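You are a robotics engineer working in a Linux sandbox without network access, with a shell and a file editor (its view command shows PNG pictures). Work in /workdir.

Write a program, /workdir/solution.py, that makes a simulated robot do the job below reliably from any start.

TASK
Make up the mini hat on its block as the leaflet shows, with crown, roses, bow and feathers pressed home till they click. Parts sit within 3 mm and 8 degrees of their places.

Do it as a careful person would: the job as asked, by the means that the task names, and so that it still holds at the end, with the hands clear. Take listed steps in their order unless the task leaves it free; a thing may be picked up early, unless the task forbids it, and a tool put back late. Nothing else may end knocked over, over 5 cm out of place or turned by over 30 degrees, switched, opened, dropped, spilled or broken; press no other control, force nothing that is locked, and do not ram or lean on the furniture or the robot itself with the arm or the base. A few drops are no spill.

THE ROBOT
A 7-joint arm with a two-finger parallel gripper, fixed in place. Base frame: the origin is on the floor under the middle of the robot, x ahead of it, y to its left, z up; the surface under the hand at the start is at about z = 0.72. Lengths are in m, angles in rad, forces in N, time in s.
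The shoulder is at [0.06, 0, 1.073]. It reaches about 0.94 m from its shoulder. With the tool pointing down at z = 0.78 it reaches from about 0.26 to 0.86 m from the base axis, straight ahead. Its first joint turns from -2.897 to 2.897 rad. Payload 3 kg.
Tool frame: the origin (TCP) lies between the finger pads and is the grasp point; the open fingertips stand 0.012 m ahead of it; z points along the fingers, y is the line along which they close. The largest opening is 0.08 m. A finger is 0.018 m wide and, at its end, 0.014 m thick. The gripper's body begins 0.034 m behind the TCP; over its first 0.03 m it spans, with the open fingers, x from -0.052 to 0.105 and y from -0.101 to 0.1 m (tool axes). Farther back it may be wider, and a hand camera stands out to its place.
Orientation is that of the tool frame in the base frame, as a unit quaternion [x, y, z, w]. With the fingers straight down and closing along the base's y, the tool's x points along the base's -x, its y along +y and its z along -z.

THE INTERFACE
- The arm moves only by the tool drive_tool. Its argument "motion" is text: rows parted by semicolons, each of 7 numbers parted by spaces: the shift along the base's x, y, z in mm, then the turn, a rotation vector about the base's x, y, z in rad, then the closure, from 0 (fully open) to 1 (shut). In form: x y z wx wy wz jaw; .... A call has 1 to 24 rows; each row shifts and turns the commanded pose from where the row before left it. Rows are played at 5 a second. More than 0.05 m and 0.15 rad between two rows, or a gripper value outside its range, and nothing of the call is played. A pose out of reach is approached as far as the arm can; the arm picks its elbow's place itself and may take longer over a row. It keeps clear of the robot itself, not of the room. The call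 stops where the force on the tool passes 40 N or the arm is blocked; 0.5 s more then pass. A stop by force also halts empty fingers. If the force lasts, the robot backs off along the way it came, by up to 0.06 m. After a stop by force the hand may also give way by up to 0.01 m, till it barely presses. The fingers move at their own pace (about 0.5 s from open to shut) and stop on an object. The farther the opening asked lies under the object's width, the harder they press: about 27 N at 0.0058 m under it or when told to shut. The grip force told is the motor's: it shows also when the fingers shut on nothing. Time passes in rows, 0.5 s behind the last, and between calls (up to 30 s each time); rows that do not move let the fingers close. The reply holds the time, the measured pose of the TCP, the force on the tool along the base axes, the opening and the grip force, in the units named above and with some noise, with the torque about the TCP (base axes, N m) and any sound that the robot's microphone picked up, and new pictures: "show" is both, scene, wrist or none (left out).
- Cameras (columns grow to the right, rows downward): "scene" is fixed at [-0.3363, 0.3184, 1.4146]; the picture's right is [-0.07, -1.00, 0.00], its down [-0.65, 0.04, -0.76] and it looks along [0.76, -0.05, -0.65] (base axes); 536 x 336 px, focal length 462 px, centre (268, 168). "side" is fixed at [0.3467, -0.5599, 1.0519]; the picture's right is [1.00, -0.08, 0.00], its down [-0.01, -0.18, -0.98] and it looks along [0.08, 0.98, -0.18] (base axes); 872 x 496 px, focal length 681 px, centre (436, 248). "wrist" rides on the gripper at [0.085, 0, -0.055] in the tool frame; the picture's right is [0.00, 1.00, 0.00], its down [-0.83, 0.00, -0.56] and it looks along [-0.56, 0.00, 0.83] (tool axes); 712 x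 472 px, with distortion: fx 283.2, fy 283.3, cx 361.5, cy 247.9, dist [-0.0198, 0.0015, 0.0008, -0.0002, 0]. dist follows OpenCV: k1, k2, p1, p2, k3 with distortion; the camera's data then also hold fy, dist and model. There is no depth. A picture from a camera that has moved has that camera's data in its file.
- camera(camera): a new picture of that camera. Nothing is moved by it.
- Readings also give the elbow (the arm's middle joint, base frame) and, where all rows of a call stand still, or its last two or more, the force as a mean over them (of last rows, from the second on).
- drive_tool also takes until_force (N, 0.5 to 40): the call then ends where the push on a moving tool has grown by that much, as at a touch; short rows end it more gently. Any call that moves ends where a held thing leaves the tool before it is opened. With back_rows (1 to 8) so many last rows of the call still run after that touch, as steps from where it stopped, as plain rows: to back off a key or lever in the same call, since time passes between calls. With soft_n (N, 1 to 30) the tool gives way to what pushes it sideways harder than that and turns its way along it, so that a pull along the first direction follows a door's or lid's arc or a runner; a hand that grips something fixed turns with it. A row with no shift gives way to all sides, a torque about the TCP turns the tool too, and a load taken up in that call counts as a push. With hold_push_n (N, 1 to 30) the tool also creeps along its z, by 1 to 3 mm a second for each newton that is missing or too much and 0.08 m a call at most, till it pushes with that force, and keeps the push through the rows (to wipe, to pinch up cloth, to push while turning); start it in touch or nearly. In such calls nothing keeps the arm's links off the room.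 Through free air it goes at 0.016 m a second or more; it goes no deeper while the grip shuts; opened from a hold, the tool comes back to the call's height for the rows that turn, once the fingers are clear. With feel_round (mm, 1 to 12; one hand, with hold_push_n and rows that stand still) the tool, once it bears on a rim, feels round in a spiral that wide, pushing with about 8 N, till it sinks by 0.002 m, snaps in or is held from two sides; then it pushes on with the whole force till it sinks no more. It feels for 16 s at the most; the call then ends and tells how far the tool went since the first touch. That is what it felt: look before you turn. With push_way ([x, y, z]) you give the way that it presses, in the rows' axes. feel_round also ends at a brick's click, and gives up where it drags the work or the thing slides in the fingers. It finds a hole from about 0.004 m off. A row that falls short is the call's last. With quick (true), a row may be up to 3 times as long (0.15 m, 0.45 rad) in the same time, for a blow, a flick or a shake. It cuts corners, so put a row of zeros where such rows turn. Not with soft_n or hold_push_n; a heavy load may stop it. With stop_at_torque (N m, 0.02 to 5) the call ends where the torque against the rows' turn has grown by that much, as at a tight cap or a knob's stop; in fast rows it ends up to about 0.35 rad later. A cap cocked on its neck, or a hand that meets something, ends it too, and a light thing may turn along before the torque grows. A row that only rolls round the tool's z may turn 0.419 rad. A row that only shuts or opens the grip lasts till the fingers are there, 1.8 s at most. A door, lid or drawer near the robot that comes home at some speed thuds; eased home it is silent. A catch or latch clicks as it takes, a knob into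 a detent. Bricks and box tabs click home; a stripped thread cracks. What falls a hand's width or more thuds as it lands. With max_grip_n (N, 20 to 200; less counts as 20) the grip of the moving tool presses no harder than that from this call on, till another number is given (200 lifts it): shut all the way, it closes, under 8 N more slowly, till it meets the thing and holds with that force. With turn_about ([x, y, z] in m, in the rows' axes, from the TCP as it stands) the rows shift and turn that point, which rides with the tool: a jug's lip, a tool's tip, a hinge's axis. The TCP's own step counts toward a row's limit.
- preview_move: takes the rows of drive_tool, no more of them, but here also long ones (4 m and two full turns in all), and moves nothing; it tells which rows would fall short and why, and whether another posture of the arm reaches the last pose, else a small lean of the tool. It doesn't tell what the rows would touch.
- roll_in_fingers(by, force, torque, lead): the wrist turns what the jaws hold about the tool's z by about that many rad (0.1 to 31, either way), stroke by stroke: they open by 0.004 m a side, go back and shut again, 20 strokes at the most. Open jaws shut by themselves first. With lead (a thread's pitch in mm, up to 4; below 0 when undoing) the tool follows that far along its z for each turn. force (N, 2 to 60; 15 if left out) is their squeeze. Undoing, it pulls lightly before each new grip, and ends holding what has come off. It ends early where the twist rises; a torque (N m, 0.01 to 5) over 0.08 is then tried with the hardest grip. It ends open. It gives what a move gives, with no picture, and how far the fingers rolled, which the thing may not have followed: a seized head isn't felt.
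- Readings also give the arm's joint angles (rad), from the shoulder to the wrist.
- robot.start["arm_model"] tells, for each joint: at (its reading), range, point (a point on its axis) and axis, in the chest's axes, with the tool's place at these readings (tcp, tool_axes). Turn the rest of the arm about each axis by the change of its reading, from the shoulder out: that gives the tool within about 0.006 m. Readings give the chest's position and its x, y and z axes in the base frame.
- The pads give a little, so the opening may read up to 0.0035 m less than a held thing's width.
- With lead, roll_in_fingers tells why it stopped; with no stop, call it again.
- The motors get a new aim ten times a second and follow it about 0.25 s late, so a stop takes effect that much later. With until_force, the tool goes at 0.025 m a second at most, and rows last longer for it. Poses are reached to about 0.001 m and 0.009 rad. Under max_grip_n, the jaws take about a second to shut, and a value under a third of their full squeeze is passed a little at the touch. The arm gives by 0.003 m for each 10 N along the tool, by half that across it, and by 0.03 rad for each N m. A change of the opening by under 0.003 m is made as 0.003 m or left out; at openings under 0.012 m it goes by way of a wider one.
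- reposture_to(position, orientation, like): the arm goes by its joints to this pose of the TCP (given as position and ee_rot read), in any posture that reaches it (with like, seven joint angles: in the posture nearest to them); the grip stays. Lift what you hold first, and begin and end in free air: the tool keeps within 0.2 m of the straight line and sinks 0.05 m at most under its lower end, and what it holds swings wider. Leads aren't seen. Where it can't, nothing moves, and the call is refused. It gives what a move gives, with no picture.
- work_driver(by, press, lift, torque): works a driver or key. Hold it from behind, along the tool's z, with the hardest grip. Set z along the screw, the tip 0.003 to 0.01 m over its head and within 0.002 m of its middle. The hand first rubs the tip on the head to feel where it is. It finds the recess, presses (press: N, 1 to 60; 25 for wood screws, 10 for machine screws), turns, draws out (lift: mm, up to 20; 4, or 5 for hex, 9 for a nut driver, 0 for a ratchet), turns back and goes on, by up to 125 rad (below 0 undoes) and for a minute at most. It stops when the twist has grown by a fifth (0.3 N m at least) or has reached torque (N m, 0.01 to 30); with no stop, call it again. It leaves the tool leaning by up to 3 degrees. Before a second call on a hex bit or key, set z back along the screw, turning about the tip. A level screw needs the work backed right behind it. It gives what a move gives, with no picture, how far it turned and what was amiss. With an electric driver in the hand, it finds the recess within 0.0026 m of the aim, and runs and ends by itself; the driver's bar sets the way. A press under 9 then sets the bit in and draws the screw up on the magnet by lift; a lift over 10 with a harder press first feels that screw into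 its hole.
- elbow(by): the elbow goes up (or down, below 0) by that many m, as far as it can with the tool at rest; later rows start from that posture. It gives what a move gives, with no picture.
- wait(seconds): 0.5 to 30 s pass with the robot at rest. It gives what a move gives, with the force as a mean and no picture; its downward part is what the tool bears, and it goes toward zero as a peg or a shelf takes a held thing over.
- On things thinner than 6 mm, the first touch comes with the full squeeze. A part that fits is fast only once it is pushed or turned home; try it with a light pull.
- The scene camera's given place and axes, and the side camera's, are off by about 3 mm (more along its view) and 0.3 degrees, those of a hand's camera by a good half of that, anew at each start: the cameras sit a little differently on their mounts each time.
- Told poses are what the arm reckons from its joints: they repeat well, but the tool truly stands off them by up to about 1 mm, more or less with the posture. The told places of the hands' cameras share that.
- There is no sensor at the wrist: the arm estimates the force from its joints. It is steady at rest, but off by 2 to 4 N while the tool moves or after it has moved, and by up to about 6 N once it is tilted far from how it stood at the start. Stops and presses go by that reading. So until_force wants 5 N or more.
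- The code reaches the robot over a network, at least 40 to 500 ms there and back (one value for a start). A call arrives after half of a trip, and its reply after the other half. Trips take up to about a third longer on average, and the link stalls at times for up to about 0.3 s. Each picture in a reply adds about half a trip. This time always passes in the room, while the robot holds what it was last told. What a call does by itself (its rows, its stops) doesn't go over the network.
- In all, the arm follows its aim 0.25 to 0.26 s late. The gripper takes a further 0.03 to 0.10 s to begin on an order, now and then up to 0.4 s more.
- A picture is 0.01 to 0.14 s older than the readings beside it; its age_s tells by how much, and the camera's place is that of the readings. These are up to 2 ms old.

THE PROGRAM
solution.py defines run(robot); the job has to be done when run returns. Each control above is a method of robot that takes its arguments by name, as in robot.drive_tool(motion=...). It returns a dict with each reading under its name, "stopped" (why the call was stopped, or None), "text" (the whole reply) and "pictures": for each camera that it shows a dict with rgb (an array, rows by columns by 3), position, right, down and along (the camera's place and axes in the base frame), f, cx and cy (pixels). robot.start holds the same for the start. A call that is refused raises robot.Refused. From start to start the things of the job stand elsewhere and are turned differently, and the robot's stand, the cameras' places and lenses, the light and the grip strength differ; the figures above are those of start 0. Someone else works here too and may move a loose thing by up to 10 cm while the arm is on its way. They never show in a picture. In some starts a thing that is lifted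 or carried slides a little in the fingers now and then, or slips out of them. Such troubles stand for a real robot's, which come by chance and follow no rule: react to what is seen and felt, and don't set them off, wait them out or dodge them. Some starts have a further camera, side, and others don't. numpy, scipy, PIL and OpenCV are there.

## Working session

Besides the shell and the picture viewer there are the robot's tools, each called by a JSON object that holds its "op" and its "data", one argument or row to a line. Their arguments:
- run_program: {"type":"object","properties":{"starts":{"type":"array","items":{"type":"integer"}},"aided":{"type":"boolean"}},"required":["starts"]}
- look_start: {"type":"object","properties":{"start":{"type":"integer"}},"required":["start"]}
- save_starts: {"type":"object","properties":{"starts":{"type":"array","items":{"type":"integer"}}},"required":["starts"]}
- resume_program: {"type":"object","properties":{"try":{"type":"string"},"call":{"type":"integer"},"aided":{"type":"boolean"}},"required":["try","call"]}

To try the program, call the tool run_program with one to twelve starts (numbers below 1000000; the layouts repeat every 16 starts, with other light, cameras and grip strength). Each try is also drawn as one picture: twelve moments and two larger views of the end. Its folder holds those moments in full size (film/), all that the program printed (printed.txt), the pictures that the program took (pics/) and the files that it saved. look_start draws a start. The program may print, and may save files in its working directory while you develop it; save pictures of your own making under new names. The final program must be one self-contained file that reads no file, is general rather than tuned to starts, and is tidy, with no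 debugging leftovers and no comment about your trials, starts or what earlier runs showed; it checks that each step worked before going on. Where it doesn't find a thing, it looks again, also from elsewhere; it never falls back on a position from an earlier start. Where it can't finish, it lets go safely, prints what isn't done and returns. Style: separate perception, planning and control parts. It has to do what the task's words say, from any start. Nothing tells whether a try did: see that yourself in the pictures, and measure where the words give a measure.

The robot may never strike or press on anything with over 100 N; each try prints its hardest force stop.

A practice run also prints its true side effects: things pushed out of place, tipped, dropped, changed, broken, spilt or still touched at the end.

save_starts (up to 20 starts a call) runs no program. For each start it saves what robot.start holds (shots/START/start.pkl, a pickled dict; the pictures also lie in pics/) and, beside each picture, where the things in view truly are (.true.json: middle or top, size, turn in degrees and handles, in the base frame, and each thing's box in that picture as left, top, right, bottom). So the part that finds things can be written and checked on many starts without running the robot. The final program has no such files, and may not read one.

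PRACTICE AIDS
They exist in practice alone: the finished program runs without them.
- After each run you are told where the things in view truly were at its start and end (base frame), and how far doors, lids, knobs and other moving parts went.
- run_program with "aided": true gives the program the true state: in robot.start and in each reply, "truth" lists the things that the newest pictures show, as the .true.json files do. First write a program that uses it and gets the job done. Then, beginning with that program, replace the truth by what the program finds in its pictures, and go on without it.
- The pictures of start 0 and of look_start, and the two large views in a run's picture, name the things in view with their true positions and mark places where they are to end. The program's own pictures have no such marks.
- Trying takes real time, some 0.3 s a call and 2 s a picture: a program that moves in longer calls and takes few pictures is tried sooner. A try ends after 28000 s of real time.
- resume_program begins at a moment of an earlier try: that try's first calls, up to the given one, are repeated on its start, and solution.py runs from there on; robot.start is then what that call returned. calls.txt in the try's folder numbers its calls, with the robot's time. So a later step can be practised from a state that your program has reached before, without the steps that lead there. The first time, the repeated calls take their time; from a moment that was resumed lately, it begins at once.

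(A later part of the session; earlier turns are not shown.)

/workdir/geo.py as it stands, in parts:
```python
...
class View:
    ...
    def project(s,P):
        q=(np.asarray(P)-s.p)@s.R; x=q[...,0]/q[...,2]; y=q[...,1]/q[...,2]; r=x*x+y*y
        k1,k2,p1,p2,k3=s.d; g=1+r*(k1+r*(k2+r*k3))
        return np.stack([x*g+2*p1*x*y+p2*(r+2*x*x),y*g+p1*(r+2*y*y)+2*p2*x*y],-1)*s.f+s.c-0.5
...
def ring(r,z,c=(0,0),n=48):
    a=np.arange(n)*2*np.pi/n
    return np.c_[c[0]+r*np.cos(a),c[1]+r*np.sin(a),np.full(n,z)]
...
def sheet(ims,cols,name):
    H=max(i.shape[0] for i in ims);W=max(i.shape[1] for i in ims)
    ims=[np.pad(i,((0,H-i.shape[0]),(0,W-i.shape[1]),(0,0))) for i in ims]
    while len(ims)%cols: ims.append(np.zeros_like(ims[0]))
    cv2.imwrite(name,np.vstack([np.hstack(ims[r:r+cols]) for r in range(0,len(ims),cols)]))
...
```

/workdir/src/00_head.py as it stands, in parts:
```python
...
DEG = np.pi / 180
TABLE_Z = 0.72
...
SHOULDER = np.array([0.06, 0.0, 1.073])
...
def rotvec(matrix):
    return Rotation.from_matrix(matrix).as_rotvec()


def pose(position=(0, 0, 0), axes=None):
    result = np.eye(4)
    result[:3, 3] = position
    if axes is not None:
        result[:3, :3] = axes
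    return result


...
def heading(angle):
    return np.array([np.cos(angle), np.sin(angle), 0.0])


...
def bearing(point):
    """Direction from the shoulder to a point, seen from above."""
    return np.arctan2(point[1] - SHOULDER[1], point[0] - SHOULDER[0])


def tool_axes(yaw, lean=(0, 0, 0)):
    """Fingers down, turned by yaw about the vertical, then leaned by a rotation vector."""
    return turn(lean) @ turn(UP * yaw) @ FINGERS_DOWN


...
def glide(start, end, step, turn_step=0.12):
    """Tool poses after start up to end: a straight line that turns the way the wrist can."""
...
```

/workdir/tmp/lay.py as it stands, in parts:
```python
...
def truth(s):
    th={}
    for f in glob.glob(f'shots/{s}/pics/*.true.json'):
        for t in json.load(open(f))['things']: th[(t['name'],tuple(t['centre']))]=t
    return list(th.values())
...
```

View /workdir/tmp/a.png

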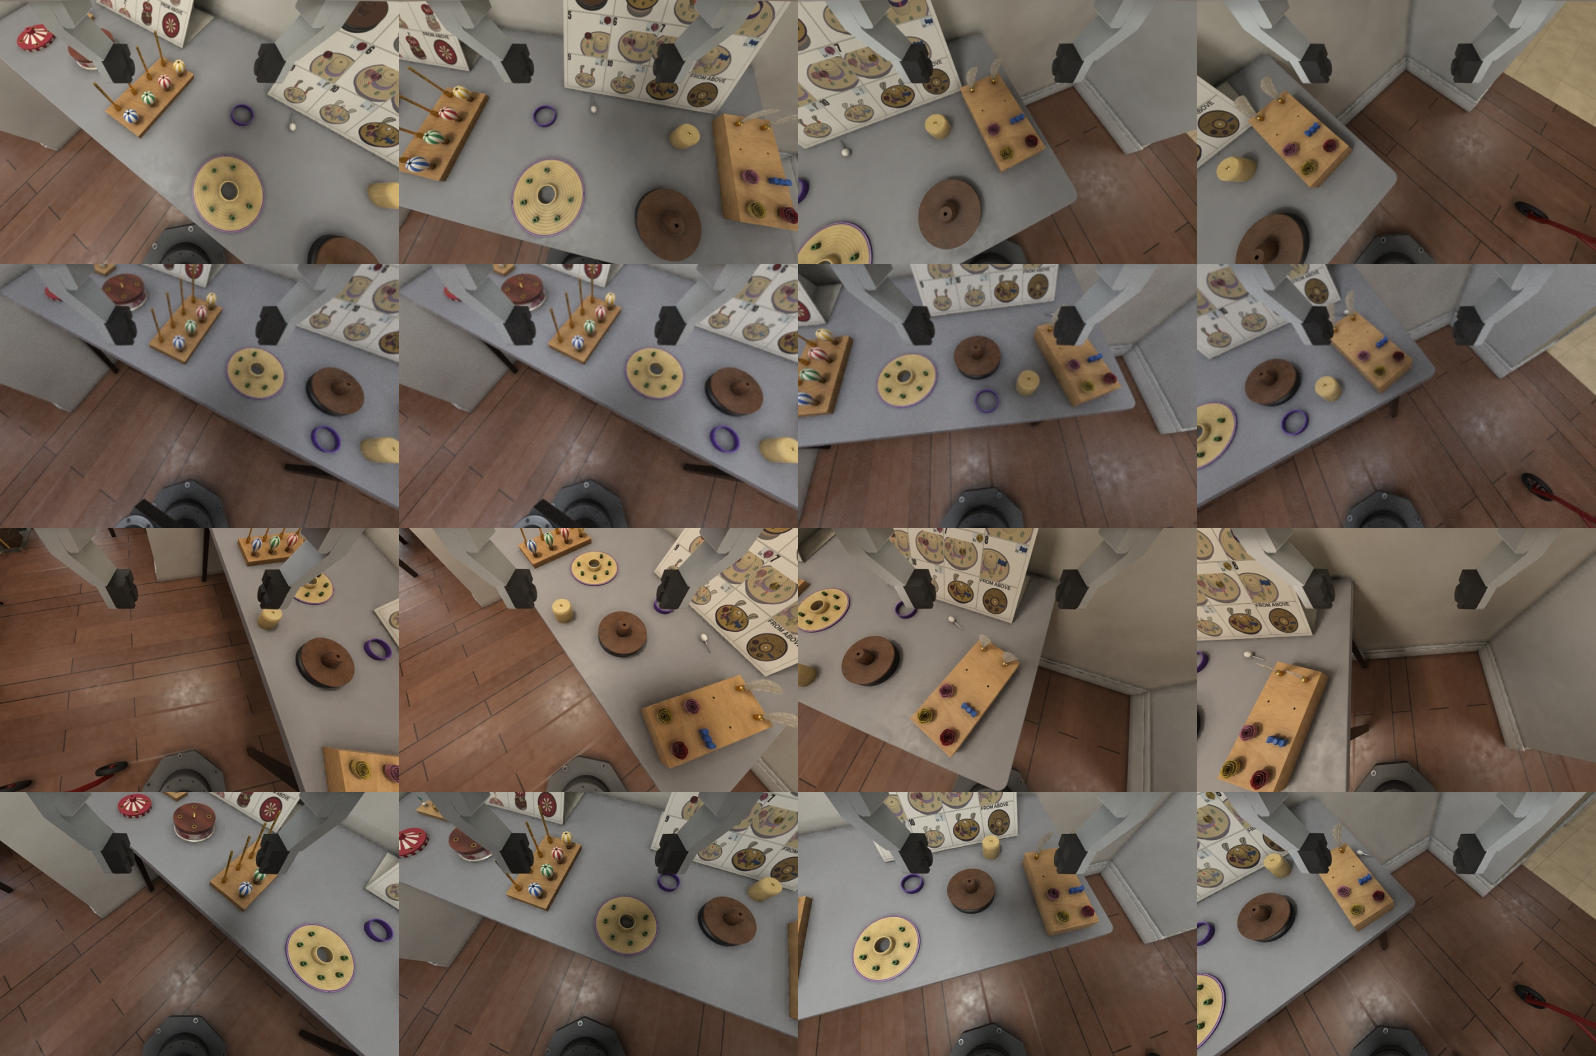

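```bash
cd /workdir; cat > src/t_survey.py <<'E'
import pickle
def rows_of(start,poses,jaw):
    out=[]
    for p in poses:
        out.append(' '.join('%.5f'%v for v in [*(p[:3,3]-start[:3,3])*1000,*rotvec(p[:3,:3]@start[:3,:3].T),jaw])); start=p
    return out
def run(robot):
    cur=[pose(robot.start['position'],Rotation.from_quat(robot.start['ee_rot']).as_matrix())]
    def go(T):
        rows=rows_of(cur[0],glide(cur[0],T,0.045)+[T],0); cur[0]=T
        while rows:
            r=robot.drive_tool(motion=';'.join(rows[:24])); rows=rows[24:]
            if r['stopped']: print(r['stopped'])
    sc=robot.start['pictures']['scene']
    aim=sc['position']+sc['along']*(TABLE_Z-sc['position'][2])/sc['along'][2]
    b=bearing(aim); rad=np.clip(np.hypot(*(aim-SHOULDER)[:2]),.45,.62)
    S=[]
    for a in b+np.arange(-3,5)*0.09/rad:
        p=SHOULDER+heading(a)*rad; p[2]=1.03
        T=pose(p,tool_axes(a,heading(a+np.pi/2)*12*DEG))
        if 'short' in robot.preview_move(motion=';'.join(rows_of(cur[0],[T],0)))['text']: continue
        go(T)
        S.append(robot.camera(camera='wrist')['pictures']['wrist'])
    pickle.dump((S,robot.start),open('survey.pkl','wb'))
E
cat src/00_head.py src/t_survey.py > solution.py
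cat > tmp/st.py <<'E'
import sys; sys.path.insert(0,'.')
from geo import *
def stereo(a,b):
    base=b.p-a.p; L=np.linalg.norm(base); ex=base/L
    ez=a.R[:,2]+b.R[:,2]; ez-=ex*(ez@ex); ez/=np.linalg.norm(ez); R=np.array([ex,np.cross(ez,ex),ez])
    f=283.; W,H=860,480; D=160
    u,v=np.meshgrid(np.arange(W)-W/2,np.arange(H)-H/2)
    rays=np.dstack([u/f,v/f,np.ones_like(u)])@R
    ims=[];ok=[]
    for w in (a,b):
        m=np.full(w.rgb.shape[:2],255,np.uint8); m[310:,:285]=0; m[310:,440:]=0; m[455:]=0
        uv=w.project(w.p+rays).astype(np.float32)
        g=cv2.GaussianBlur(w.rgb,(0,0),0.8)
        ims.append(cv2.remap(g,uv[...,0],uv[...,1],cv2.INTER_LINEAR,borderMode=cv2.BORDER_REPLICATE)); ok.append(cv2.erode(cv2.remap(m,uv[...,0],uv[...,1],cv2.INTER_NEAREST),np.ones((9,9)))>0)
    sg=cv2.StereoSGBM_create(0,D,5,P1=8*75,P2=32*75,disp12MaxDiff=1,uniquenessRatio=15,speckleWindowSize=60,speckleRange=1)
    d=sg.compute(*ims)/16.
    g=cv2.cvtColor(ims[0],cv2.COLOR_RGB2GRAY).astype(np.float32)
    tex=cv2.blur(abs(cv2.Sobel(g,-1,1,0))/8,(3,3))
    yy,xx=np.nonzero((d>10)&ok[0]&(tex>2.5)); dd=d[yy,xx]
    k=ok[1][yy,np.clip(xx-dd.round().astype(int),0,W-1)]
    P=a.p+rays[yy,xx]*(f*L/dd)[:,None]
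    return P[k]
if __name__=='__main__':
  import time
  ims=[]
  for s in (0,9,12,14):
    S,_=pickle.load(open(f'runs/007_start{s}/survey.pkl','rb'))
    V=[View(p) for p in S]; t=time.time()
    C=[stereo(a,b) for a,b in zip(V,V[1:]) if np.linalg.norm(a.p-b.p)>.04]
    print(time.time()-t)
    from scipy.spatial import cKDTree
    C=[c[(c[:,2]>.73)&(c[:,2]<1.05)] for c in C]
    T=[cKDTree(c) for c in C]
    P=np.vstack([c[sum((t.query(c,distance_upper_bound=.008)[0]<1) for t in T)>=2] for c in C]); print(len(P))
    c=V[3].p[:2]*1.3
    P=P[np.argsort(P[:,2])]
    im=np.zeros((450,450,3),np.uint8); ij=((P[:,:2]-c)*400+225).astype(int); k=(ij>=0).all(1)&(ij<450).all(1)
    col=cv2.applyColorMap(np.clip((P[:,2]-.72)/.2*255,0,255).astype(np.uint8)[:,None],cv2.COLORMAP_JET)[:,0]
    im[449-ij[k,1],ij[k,0]]=col[k]; ims.append(im)
  sheet(ims,4,'tmp/a.png')
E
python3 tmp/st.py
```

```text
2.8160159587860107
65152
2.3357317447662354
14623
3.2244179248809814
43290
3.224038600921631
36765
```

View /workdir/tmp/a.png

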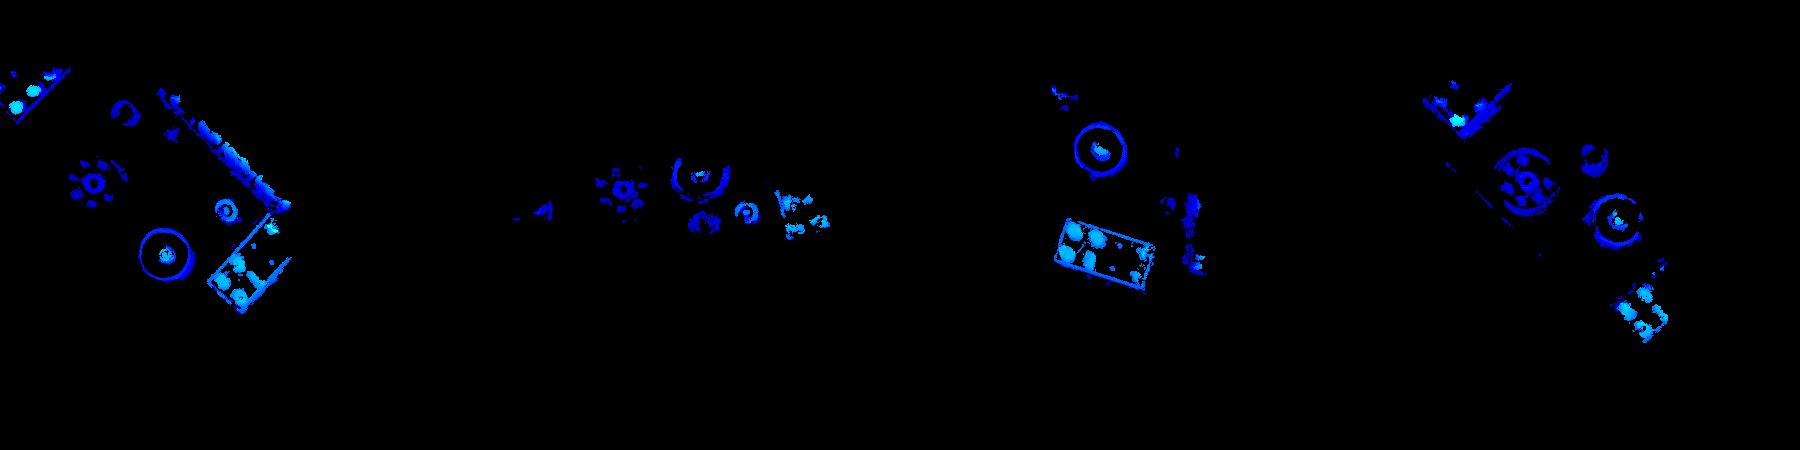

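{"op": "save_starts", "data": {
  "starts": [16,17,18,19,22,24,26,28,31,32,33,34,35,38,40,42,44,47,49,51]
}}

```text
shots/16: start.pkl, pics/000_scene.true.json, pics/000_wrist.true.json, pics/000_side.true.json
shots/17: start.pkl, pics/000_scene.true.json, pics/000_wrist.true.json, pics/000_side.true.json
shots/18: start.pkl, pics/000_scene.true.json, pics/000_wrist.true.json, pics/000_side.true.json
shots/19: start.pkl, pics/000_scene.true.json, pics/000_wrist.true.json, pics/000_side.true.json
shots/22: start.pkl, pics/000_scene.true.json, pics/000_wrist.true.json, pics/000_side.true.json
shots/24: start.pkl, pics/000_scene.true.json, pics/000_wrist.true.json, pics/000_side.true.json
shots/26: start.pkl, pics/000_scene.true.json, pics/000_wrist.true.json, pics/000_side.true.json
shots/28: start.pkl, pics/000_scene.true.json, pics/000_wrist.true.json, pics/000_side.true.json
shots/31: start.pkl, pics/000_scene.true.json, pics/000_wrist.true.json, pics/000_side.true.json
shots/32: start.pkl, pics/000_scene.true.json, pics/000_wrist.true.json, pics/000_side.true.json
shots/33: start.pkl, pics/000_scene.true.json, pics/000_wrist.true.json, pics/000_side.true.json
shots/34: start.pkl, pics/000_scene.true.json, pics/000_wrist.true.json, pics/000_side.true.json
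shots/35: start.pkl, pics/000_scene.true.json, pics/000_wrist.true.json, pics/000_side.true.json
shots/38: start.pkl, pics/000_scene.true.json, pics/000_wrist.true.json, pics/000_side.true.json
shots/40: start.pkl, pics/000_scene.true.json, pics/000_wrist.true.json, pics/000_side.true.json
shots/42: start.pkl, pics/000_scene.true.json, pics/000_wrist.true.json, pics/000_side.true.json
shots/44: start.pkl, pics/000_scene.true.json, pics/000_wrist.true.json, pics/000_side.true.json
shots/47: start.pkl, pics/000_scene.true.json, pics/000_wrist.true.json, pics/000_side.true.json
shots/49: start.pkl, pics/000_scene.true.json, pics/000_wrist.true.json, pics/000_side.true.json
shots/51: start.pkl, pics/000_scene.true.json, pics/000_wrist.true.json, pics/000_side.true.json
```

```bash
cd /workdir; cat > tmp/col.py <<'E'
import sys; sys.path.insert(0,'.'); sys.path.insert(0,'tmp')
from geo import *
import json,glob,collections,os
from lay import truth
np.set_printoptions(precision=2,suppress=True,linewidth=160)
D=collections.defaultdict(list)
for s in sorted(map(int,os.listdir('shots'))):
    st=pickle.load(open(f'shots/{s}/start.pkl','rb')); v=View(st['pictures']['wrist']); T=truth(s)
    im=cv2.GaussianBlur(v.im,(0,0),.7)+4
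    def samp(P):
        if ((P-v.p)@v.R[:,2]).min()<.05: return None
        uv=v.project(P).round().astype(int); k=(uv[:,0]>5)&(uv[:,0]<705)&(uv[:,1]>5)&((uv[:,1]<305)|((abs(uv[:,0]-361)<85)&(uv[:,1]<440)))
        if k.mean()<.8: return None
        return im[uv[k,1],uv[k,0]]
    o={}
    for t in T:
        c=np.array(t['centre']); n=t['name']; y=np.radians(t['yaw']); ex=np.array([np.cos(y),np.sin(y),0]); ey=np.cross([0,0,1],ex)
        if n=='hat block': o['block']=samp(ring(.045,.748,c)); o['table']=samp(ring(.085,.72,c))
        if n=='straw hat brim': o['brim']=samp(ring(.036,.7235,c))
        if n=='straw hat crown': o['crown']=samp(ring(.014,.765,c))
        if n=='hat band': o['band']=samp(ring(.0275,.731,c))
        if n=='pearl hatpin': o['pearl']=samp(ring(.002,.728,c+.0175*np.array([ex[1],-ex[0],0])))
        if n=='hat bow':
            o['bow']=samp(ring(.002,.774,c))
            for nm,dx,dy in (('red',0,-.06),('pink',-.06,0),('yellow',-.06,-.06)): o[nm]=samp(ring(.008,.777,c+ex*dx+ey*dy))
            o['wood']=samp(ring(.02,.764,c-ex*.03+ey*.06)); o['brass']=samp(ring(.001,.769,c+ey*.12))
    if o.get('table') is None: continue
    ch=lambda x: np.c_[np.log(x[:,0]/x[:,1]),np.log(x[:,2]/x[:,1]),np.log(x[:,1])]
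    w=np.median(ch(o['table']),0); D['_table'].append(w)
    f=np.median(ch(np.vstack([im[405:425,150:185].reshape(-1,3),im[405:425,540:575].reshape(-1,3)])),0); D['_finger'].append(f-w)
    for k,x in o.items():
        if x is not None: D[k].append(np.median(ch(x),0)-w)
for k,x in D.items():
    x=np.array(x); print(k,len(x),'med',np.median(x,0),'lo',np.percentile(x,5,axis=0),'hi',np.percentile(x,95,axis=0))
E
python3 tmp/col.py
```

```text
_table 22 med [ 0.01 -0.    4.79] lo [-0.05 -0.07  4.56] hi [0.08 0.07 4.96]
_finger 22 med [-0.02 -0.03  0.03] lo [-0.02 -0.05 -0.14] hi [-0.01 -0.02  0.18]
block 22 med [ 0.29 -0.26 -0.56] lo [ 0.27 -0.28 -0.61] hi [ 0.3  -0.23 -0.47]
table 22 med [0. 0. 0.] lo [0. 0. 0.] hi [0. 0. 0.]
pearl 17 med [ 0.02 -0.07  0.48] lo [-0.01 -0.13  0.21] hi [ 0.06 -0.05  0.59]
crown 14 med [ 0.13 -0.38  0.38] lo [ 0.12 -0.4   0.3 ] hi [ 0.14 -0.33  0.53]
bow 17 med [-0.4   0.51 -0.63] lo [-0.47  0.46 -0.81] hi [-0.3   0.54 -0.35]
red 14 med [ 0.68  0.04 -1.43] lo [ 0.62  0.01 -1.76] hi [ 0.74  0.05 -1.16]
pink 19 med [ 0.45  0.14 -0.79] lo [ 0.43  0.12 -1.27] hi [ 0.5   0.16 -0.5 ]
yellow 16 med [ 0.17 -0.71 -0.58] lo [ 0.15 -0.83 -0.98] hi [ 0.19 -0.68 -0.38]
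wood 19 med [ 0.22 -0.4   0.18] lo [ 0.21 -0.41 -0.12] hi [ 0.25 -0.37  0.34]
brass 18 med [ 0.44 -1.07 -0.54] lo [ 0.37 -1.27 -0.66] hi [ 0.46 -0.85 -0.27]
brim 7 med [ 0.13 -0.39  0.23] lo [ 0.13 -0.41  0.07] hi [ 0.14 -0.37  0.41]
band 12 med [ 0.21  0.52 -0.63] lo [ 0.15  0.37 -1.  ] hi [ 0.32  0.7  -0.17]
```

```bash
cd /workdir && ls -la . src tmp runs && cat src/00_head.py && cat src/t_survey.py && cat geo.py && cat base.py
```

```text
.:
total 60
drwxr-xr-x  8 agent agent 4096 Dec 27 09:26 .
drwxr-xr-x 22 root  root  4096 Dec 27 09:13 ..
-rw-r--r--  1 agent agent 1185 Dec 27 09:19 base.py
-rw-r--r--  1 agent agent  783 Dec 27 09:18 dump.py
-rw-r--r--  1 agent agent 5071 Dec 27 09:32 geo.py
-rw-r--r--  1 agent agent  820 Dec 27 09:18 mont.py
drwxr-xr-x  2 agent agent 4096 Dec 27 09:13 pics
drwxr-xr-x 11 agent agent 4096 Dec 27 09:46 runs
drwxr-xr-x 38 agent agent 4096 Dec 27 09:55 shots
-rw-r--r--  1 agent agent 4641 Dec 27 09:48 solution.py
drwxr-xr-x  2 agent agent 4096 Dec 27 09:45 src
drwxr-xr-x  3 agent agent 4096 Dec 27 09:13 start0
drwxr-xr-x  2 agent agent 4096 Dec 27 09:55 tmp

runs:
total 44
drwxr-xr-x 11 agent agent 4096 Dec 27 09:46 .
drwxr-xr-x  8 agent agent 4096 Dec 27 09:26 ..
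drwxr-xr-x  4 agent agent 4096 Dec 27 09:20 002_start6
drwxr-xr-x  4 agent agent 4096 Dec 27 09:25 003_start6
drwxr-xr-x  4 agent agent 4096 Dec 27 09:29 004_start6
drwxr-xr-x  4 agent agent 4096 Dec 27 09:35 005_start6
drwxr-xr-x  4 agent agent 4096 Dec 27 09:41 006_start6
drwxr-xr-x  4 agent agent 4096 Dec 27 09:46 007_start0
drwxr-xr-x  4 agent agent 4096 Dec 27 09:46 007_start12
drwxr-xr-x  4 agent agent 4096 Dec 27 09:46 007_start14
drwxr-xr-x  4 agent agent 4096 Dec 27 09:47 007_start9

src:
total 16
drwxr-xr-x 2 agent agent 4096 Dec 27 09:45 .
drwxr-xr-x 8 agent agent 4096 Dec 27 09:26 ..
-rw-r--r-- 1 agent agent 3512 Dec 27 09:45 00_head.py
-rw-r--r-- 1 agent agent 1129 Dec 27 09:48 t_survey.py

tmp:
total 32056
drwxr-xr-x 2 agent agent    4096 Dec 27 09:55 .
drwxr-xr-x 8 agent agent    4096 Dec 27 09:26 ..
-rw-r--r-- 1 agent agent   36161 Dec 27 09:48 a.png
-rw-r--r-- 1 agent agent  950344 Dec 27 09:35 b.png
-rw-r--r-- 1 agent agent     292 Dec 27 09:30 brim6.pkl
-rw-r--r-- 1 agent agent 2051807 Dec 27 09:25 c.png
-rw-r--r-- 1 agent agent    2075 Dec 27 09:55 col.py
-rw-r--r-- 1 agent agent    1108 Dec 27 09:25 f.py
-rw-r--r-- 1 agent agent    1332 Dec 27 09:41 lay.py
-rw-r--r-- 1 agent agent 2321001 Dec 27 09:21 leaf0.png
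-rw-r--r-- 1 agent agent 2532078 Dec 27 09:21 leaf1.png
-rw-r--r-- 1 agent agent 2203668 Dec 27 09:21 leaf2.png
-rw-r--r-- 1 agent agent    1637 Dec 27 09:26 m1.py
-rw-r--r-- 1 agent agent    2374 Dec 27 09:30 m2.py
-rw-r--r-- 1 agent agent    1022 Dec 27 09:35 m3.py
-rw-r--r-- 1 agent agent     603 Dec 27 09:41 m4.py
-rw-r--r-- 1 agent agent    1657 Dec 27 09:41 m5.py
-rw-r--r-- 1 agent agent 2371544 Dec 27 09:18 m_scene0.png
-rw-r--r-- 1 agent agent 2289179 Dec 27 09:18 m_scene1.png
-rw-r--r-- 1 agent agent 2567616 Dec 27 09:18 m_side0.png
-rw-r--r-- 1 agent agent 2809905 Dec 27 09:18 m_side1.png
-rw-r--r-- 1 agent agent 2682529 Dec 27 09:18 m_side2.png
-rw-r--r-- 1 agent agent 2707156 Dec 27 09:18 m_side3.png
-rw-r--r-- 1 agent agent 1703808 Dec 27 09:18 m_wrist0.png
-rw-r--r-- 1 agent agent 1776017 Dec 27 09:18 m_wrist1.png
-rw-r--r-- 1 agent agent 1890462 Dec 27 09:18 m_wrist2.png
-rw-r--r-- 1 agent agent 1844434 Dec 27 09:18 m_wrist3.png
-rw-r--r-- 1 agent agent     455 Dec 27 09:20 rect.py
-rw-r--r-- 1 agent agent     296 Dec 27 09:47 s1.py
-rw-r--r-- 1 agent agent    2062 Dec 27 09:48 st.py
-rw-r--r-- 1 agent agent     712 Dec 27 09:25 v.py
"""Makes up the mini hat on its block, in the order of the leaflet.

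Sections: poses and part models, perception, planning, control, the job.
Lengths are in m, angles in rad, poses are 4x4 matrices in the base frame.
"""
from dataclasses import dataclass, field

import cv2
import numpy as np
from scipy.ndimage import gaussian_filter1d, map_coordinates
from scipy.optimize import least_squares
from scipy.spatial import cKDTree
from scipy.spatial.transform import Rotation

MM = 0.001
DEG = np.pi / 180
TABLE_Z = 0.72
UP = np.array([0.0, 0.0, 1.0])
SHOULDER = np.array([0.06, 0.0, 1.073])
FINGERS_DOWN = np.diag([-1.0, 1.0, -1.0])


class Trouble(Exception):
    """A step did not work out."""


class Dropped(Trouble):
    """The held part has left the fingers."""


# ======================================================================================
# Poses
# ======================================================================================

def turn(vector):
    return Rotation.from_rotvec(vector).as_matrix()


def rotvec(matrix):
    return Rotation.from_matrix(matrix).as_rotvec()


def pose(position=(0, 0, 0), axes=None):
    result = np.eye(4)
    result[:3, 3] = position
    if axes is not None:
        result[:3, :3] = axes
    return result


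def upright(position, yaw=0.0):
    return pose(position, turn(UP * yaw))


def inverse(frame):
    return pose(-frame[:3, 3] @ frame[:3, :3], frame[:3, :3].T)


def apply(frame, points):
    return np.asarray(points) @ frame[:3, :3].T + frame[:3, 3]


def shifted(frame, shift):
    return pose(frame[:3, 3] + shift, frame[:3, :3])


def unit(vector):
    return vector / np.maximum(np.linalg.norm(vector, axis=-1, keepdims=True), 1e-12)


def heading(angle):
    return np.array([np.cos(angle), np.sin(angle), 0.0])


def wrap(angle, low=-np.pi):
    return (angle - low) % (2 * np.pi) + low


def swing(start, end):
    """Rotation vector of the shortest turn from one direction to another."""
    normal = np.cross(start, end)
    return unit(normal) * np.arctan2(np.linalg.norm(normal), start @ end)


def yaw_of(frame):
    axes = turn(swing(frame[:3, 2], UP)) @ frame[:3, :3]
    return np.arctan2(axes[1, 0], axes[0, 0])


def tilt_of(frame):
    return np.arccos(np.clip(frame[2, 2], -1, 1))


def bearing(point):
    """Direction from the shoulder to a point, seen from above."""
    return np.arctan2(point[1] - SHOULDER[1], point[0] - SHOULDER[0])


def tool_axes(yaw, lean=(0, 0, 0)):
    """Fingers down, turned by yaw about the vertical, then leaned by a rotation vector."""
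    return turn(lean) @ turn(UP * yaw) @ FINGERS_DOWN


def tool_angles(tool):
    """Inverse of tool_axes; the yaw is unwrapped to the range that the last joint covers."""
    lean = swing(-UP, tool[:3, 2])
    axes = turn(-lean) @ tool[:3, :3] @ FINGERS_DOWN
    outward = bearing(tool[:3, 3])
    return outward + wrap(np.arctan2(axes[1, 0], axes[0, 0]) - outward, -2.355), lean


def glide(start, end, step, turn_step=0.12):
    """Tool poses after start up to end: a straight line that turns the way the wrist can."""
    (yaw0, lean0), (yaw1, lean1) = tool_angles(start), tool_angles(end)
    shift = end[:3, 3] - start[:3, 3]
    angle = np.hypot(yaw1 - yaw0, np.linalg.norm(lean1 - lean0))
    count = int(max(1, np.ceil(np.linalg.norm(shift) / step), np.ceil(angle / turn_step)))
    return [pose(start[:3, 3] + shift * s, tool_axes(yaw0 + (yaw1 - yaw0) * s, lean0 + (lean1 - lean0) * s))
            for s in np.arange(1, count + 1) / count]
import pickle
def rows_of(start,poses,jaw):
    out=[]
    for p in poses:
        out.append(' '.join('%.5f'%v for v in [*(p[:3,3]-start[:3,3])*1000,*rotvec(p[:3,:3]@start[:3,:3].T),jaw])); start=p
    return out
def run(robot):
    cur=[pose(robot.start['position'],Rotation.from_quat(robot.start['ee_rot']).as_matrix())]
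    def go(T):
        rows=rows_of(cur[0],glide(cur[0],T,0.045)+[T],0); cur[0]=T
        while rows:
            r=robot.drive_tool(motion=';'.join(rows[:24])); rows=rows[24:]
            if r['stopped']: print(r['stopped'])
    sc=robot.start['pictures']['scene']
    aim=sc['position']+sc['along']*(TABLE_Z-sc['position'][2])/sc['along'][2]
    b=bearing(aim); rad=np.clip(np.hypot(*(aim-SHOULDER)[:2]),.45,.62)
    S=[]
    for a in b+np.arange(-3,5)*0.09/rad:
        p=SHOULDER+heading(a)*rad; p[2]=1.03
        T=pose(p,tool_axes(a,heading(a+np.pi/2)*12*DEG))
        if 'short' in robot.preview_move(motion=';'.join(rows_of(cur[0],[T],0)))['text']: continue
        go(T)
        S.append(robot.camera(camera='wrist')['pictures']['wrist'])
    pickle.dump((S,robot.start),open('survey.pkl','wb'))
import numpy as np, cv2, pickle
from scipy.spatial.transform import Rotation as Rot
from scipy.optimize import least_squares
from scipy.ndimage import map_coordinates, gaussian_filter1d
A=np.arctan2(85,125)
MOUNT_P=np.array([0.085,0,-0.055])
MOUNT_R=np.array([[0,1,0],[-np.cos(A),0,-np.sin(A)],[-np.sin(A),0,np.cos(A)]]).T   # columns right, down, along in tool axes
class View:
    def __init__(s,pic,cal=None):
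        s.pic=pic; s.rgb=pic['rgb']; s.im=s.rgb.astype(np.float32)
        s.R0=Rot.from_matrix(np.array([pic['right'],pic['down'],pic['along']]).T).as_matrix(); s.p0=np.array(pic['position'],float)
        s.Rt=s.R0@MOUNT_R.T; s.pt=s.p0-s.Rt@MOUNT_P
        s.f=np.array([pic['f'],pic.get('fy',pic['f'])]); s.c=np.array([pic['cx'],pic['cy']]); s.d=np.array(pic.get('dist',np.zeros(5)))
        s.cal(np.zeros(6) if cal is None else cal)
    def cal(s,c):
        s.p=s.p0+s.Rt@c[:3]; s.R=s.R0@Rot.from_rotvec(c[3:]).as_matrix()
    def project(s,P):
        q=(np.asarray(P)-s.p)@s.R; x=q[...,0]/q[...,2]; y=q[...,1]/q[...,2]; r=x*x+y*y
        k1,k2,p1,p2,k3=s.d; g=1+r*(k1+r*(k2+r*k3))
        return np.stack([x*g+2*p1*x*y+p2*(r+2*x*x),y*g+p1*(r+2*y*y)+2*p2*x*y],-1)*s.f+s.c-0.5
    def ray(s,uv):
        K=np.array([[s.f[0],0,s.c[0]-.5],[0,s.f[1],s.c[1]-.5],[0,0,1]])
        q=cv2.undistortPoints(np.array(uv,float).reshape(-1,1,2),K,s.d).reshape(-1,2)
        return np.c_[q,np.ones(len(q))]@s.R.T
    def plane(s,uv,z):
        d=s.ray(uv); return s.p+d*((z-s.p[2])/d[:,2:3])
def ring(r,z,c=(0,0),n=48):
    a=np.arange(n)*2*np.pi/n
    return np.c_[c[0]+r*np.cos(a),c[1]+r*np.sin(a),np.full(n,z)]
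def edges(v,uv,nr,L,sign=0):
    t=np.arange(-L-1,L+1.01,0.5)
    q=uv[:,None]+nr[:,None]*t[None,:,None]
    pr=np.stack([map_coordinates(v.im[...,k],[q[...,1],q[...,0]],order=1,mode='nearest') for k in range(3)],-1)
    g=gaussian_filter1d(pr,1.2,axis=1,order=1)
    m=np.linalg.norm(g,axis=-1)
    if sign: m=m*(np.sign(g.sum(-1))==sign)
    i=np.argmax((m*np.exp(-.5*(t/L)**2))[:,2:-2],1)+2; k=np.arange(len(uv))
    a,b,c=m[k,i-1],m[k,i],m[k,i+1]
    return t[i]+0.5*np.clip(0.5*(a-c)/np.minimum(a-2*b+c,-1e-6),-1,1), b
def draw(v,pts,k=3,box=None,col=(0,255,0),gam=0.7):
    P=np.vstack(pts)
    x0,y0,x1,y1=box if box else (max(0,int(P[:,0].min()-15)),max(0,int(P[:,1].min()-15)),int(P[:,0].max()+15),int(P[:,1].max()+15))
    im=(255*(v.rgb[y0:y1,x0:x1,::-1]/255)**gam).astype(np.uint8)
    im=cv2.resize(im,None,fx=k,fy=k,interpolation=cv2.INTER_CUBIC)
    for p in P: cv2.circle(im,tuple(np.round(((p-[x0,y0])+.5)*k-.5).astype(int)),1,col,-1)
    return im
def sheet(ims,cols,name):
    H=max(i.shape[0] for i in ims);W=max(i.shape[1] for i in ims)
    ims=[np.pad(i,((0,H-i.shape[0]),(0,W-i.shape[1]),(0,0))) for i in ims]
    while len(ims)%cols: ims.append(np.zeros_like(ims[0]))
    cv2.imwrite(name,np.vstack([np.hstack(ims[r:r+cols]) for r in range(0,len(ims),cols)]))
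def fit_rings(views,model,x0,scale,Ls=(8,5,3,2,2),prior=None):
    """model(x,vi)-> list of (points3d closed ring, sign); x[:6] is the mount correction"""
    x=np.array(x0,float)
    for L in Ls:
        obs=[]
        for vi,v in enumerate(views):
            v.cal(x[:6]); o=[]
            for P,sign in model(x,vi):
                uv=v.project(P); t=np.roll(uv,-1,0)-np.roll(uv,1,0); n=np.c_[t[:,1],-t[:,0]]; n/=np.linalg.norm(n,axis=1)[:,None]
                if np.sum(n*(uv-uv.mean(0)))<0: n=-n
                size=np.linalg.norm(uv-uv.mean(0),axis=1).mean()
                d,s=edges(v,uv,n,min(L,max(2,size*.6)),sign)
                ok=(s>2)&(uv[:,0]>5)&(uv[:,1]>5)&(uv[:,0]<706)&(uv[:,1]<466)
                o.append((uv+n*d[:,None],n,ok))
            obs.append(o)
        def res(y):
            r=[]
            for vi,(v,o) in enumerate(zip(views,obs)):
                v.cal(y[:6])
                for (P,_),(e,n,ok) in zip(model(y,vi),o): r.append((np.sum((v.project(P)-e)*n,1))[ok])
            if prior is not None: r.append(prior(y))
            return np.concatenate(r)
        s=least_squares(res,x,x_scale=scale,loss='cauchy',f_scale=L/8); x=s.x
    print('median res',np.median(abs(s.fun)))
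    return x
def rectify(v,o,ex,ey,xr,yr,k=8,grid=5,gam=0.7):
    xs=np.arange(xr[0]*k,xr[1]*k)/k/1000; ys=np.arange(yr[1]*k,yr[0]*k,-1)/k/1000
    P=np.array(o)+xs[None,:,None]*np.array(ex)+ys[:,None,None]*np.array(ey)
    uv=v.project(P).astype(np.float32)
    im=cv2.remap((255*(v.rgb[...,::-1]/255)**gam).astype(np.uint8),uv[...,0],uv[...,1],cv2.INTER_CUBIC)
    ov=im.copy()
    for x in range(-200,200,grid):
        X=int((x-xr[0])*k); Y=int((yr[1]-x)*k); c=(0,0,255) if x==0 else (255,0,0)
        cv2.line(ov,(X,0),(X,9999),c,1); cv2.line(ov,(0,Y),(9999,Y),c,1)
    im=cv2.addWeighted(im,.75,ov,.25,0)
    for x in range(-200,200,grid*2):
        cv2.putText(im,str(x),(int((x-xr[0])*k)+1,im.shape[0]-3),0,.35,(0,0,0),1); cv2.putText(im,str(x),(1,int((yr[1]-x)*k)-1),0,.35,(0,0,0),1)
    return im
def side(v,o,xr,yr,k=8,**kw):
    d=np.array(o)-v.p; d[2]=0; d/=np.linalg.norm(d)
    return rectify(v,o,[d[1],-d[0],0],[0,0,1],xr,yr,k,**kw)
import numpy as np, cv2, pickle
from scipy.spatial.transform import Rotation as Rot
def tool_R(yaw=0.0, pitch=0.0):
    return Rot.from_euler('z',yaw)*Rot.from_euler('y',-pitch)*Rot.from_quat([0,1,0,0])
class Arm:
    def __init__(s, robot):
        s.r=robot; s.last=robot.start; s.jaw=0.0
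    @property
    def p(s): return np.array(s.last['position'],float)
    @property
    def R(s): return Rot.from_quat(s.last['ee_rot'])
    def go(s,p,R=None,jaw=None,step=0.045,show=None,hold=0,**k):
        if R is None: R=s.R
        if jaw is not None: s.jaw=jaw
        d=np.array(p)-s.p; w=(R*s.R.inv()).as_rotvec()
        n=int(max(1,np.ceil(np.linalg.norm(d)/step),np.ceil(np.linalg.norm(w)/0.14)))
        rows=[list(d*1000/n)+list(w/n)+[s.jaw]]*n+[[0]*6+[s.jaw]]*hold
        while rows:
            part,rows=rows[:24],rows[24:]
            kw=dict(k)
            if show and not rows: kw['show']=show
            s.last=s.r.drive_tool(motion=';'.join(' '.join('%.4f'%v for v in r) for r in part),**kw)
            if s.last['stopped']: break
        print('go',np.round(p,4),'->',s.last['position'],s.last['ft_force'],s.last['finger_gap'],s.last['stopped'])
        return s.last
```

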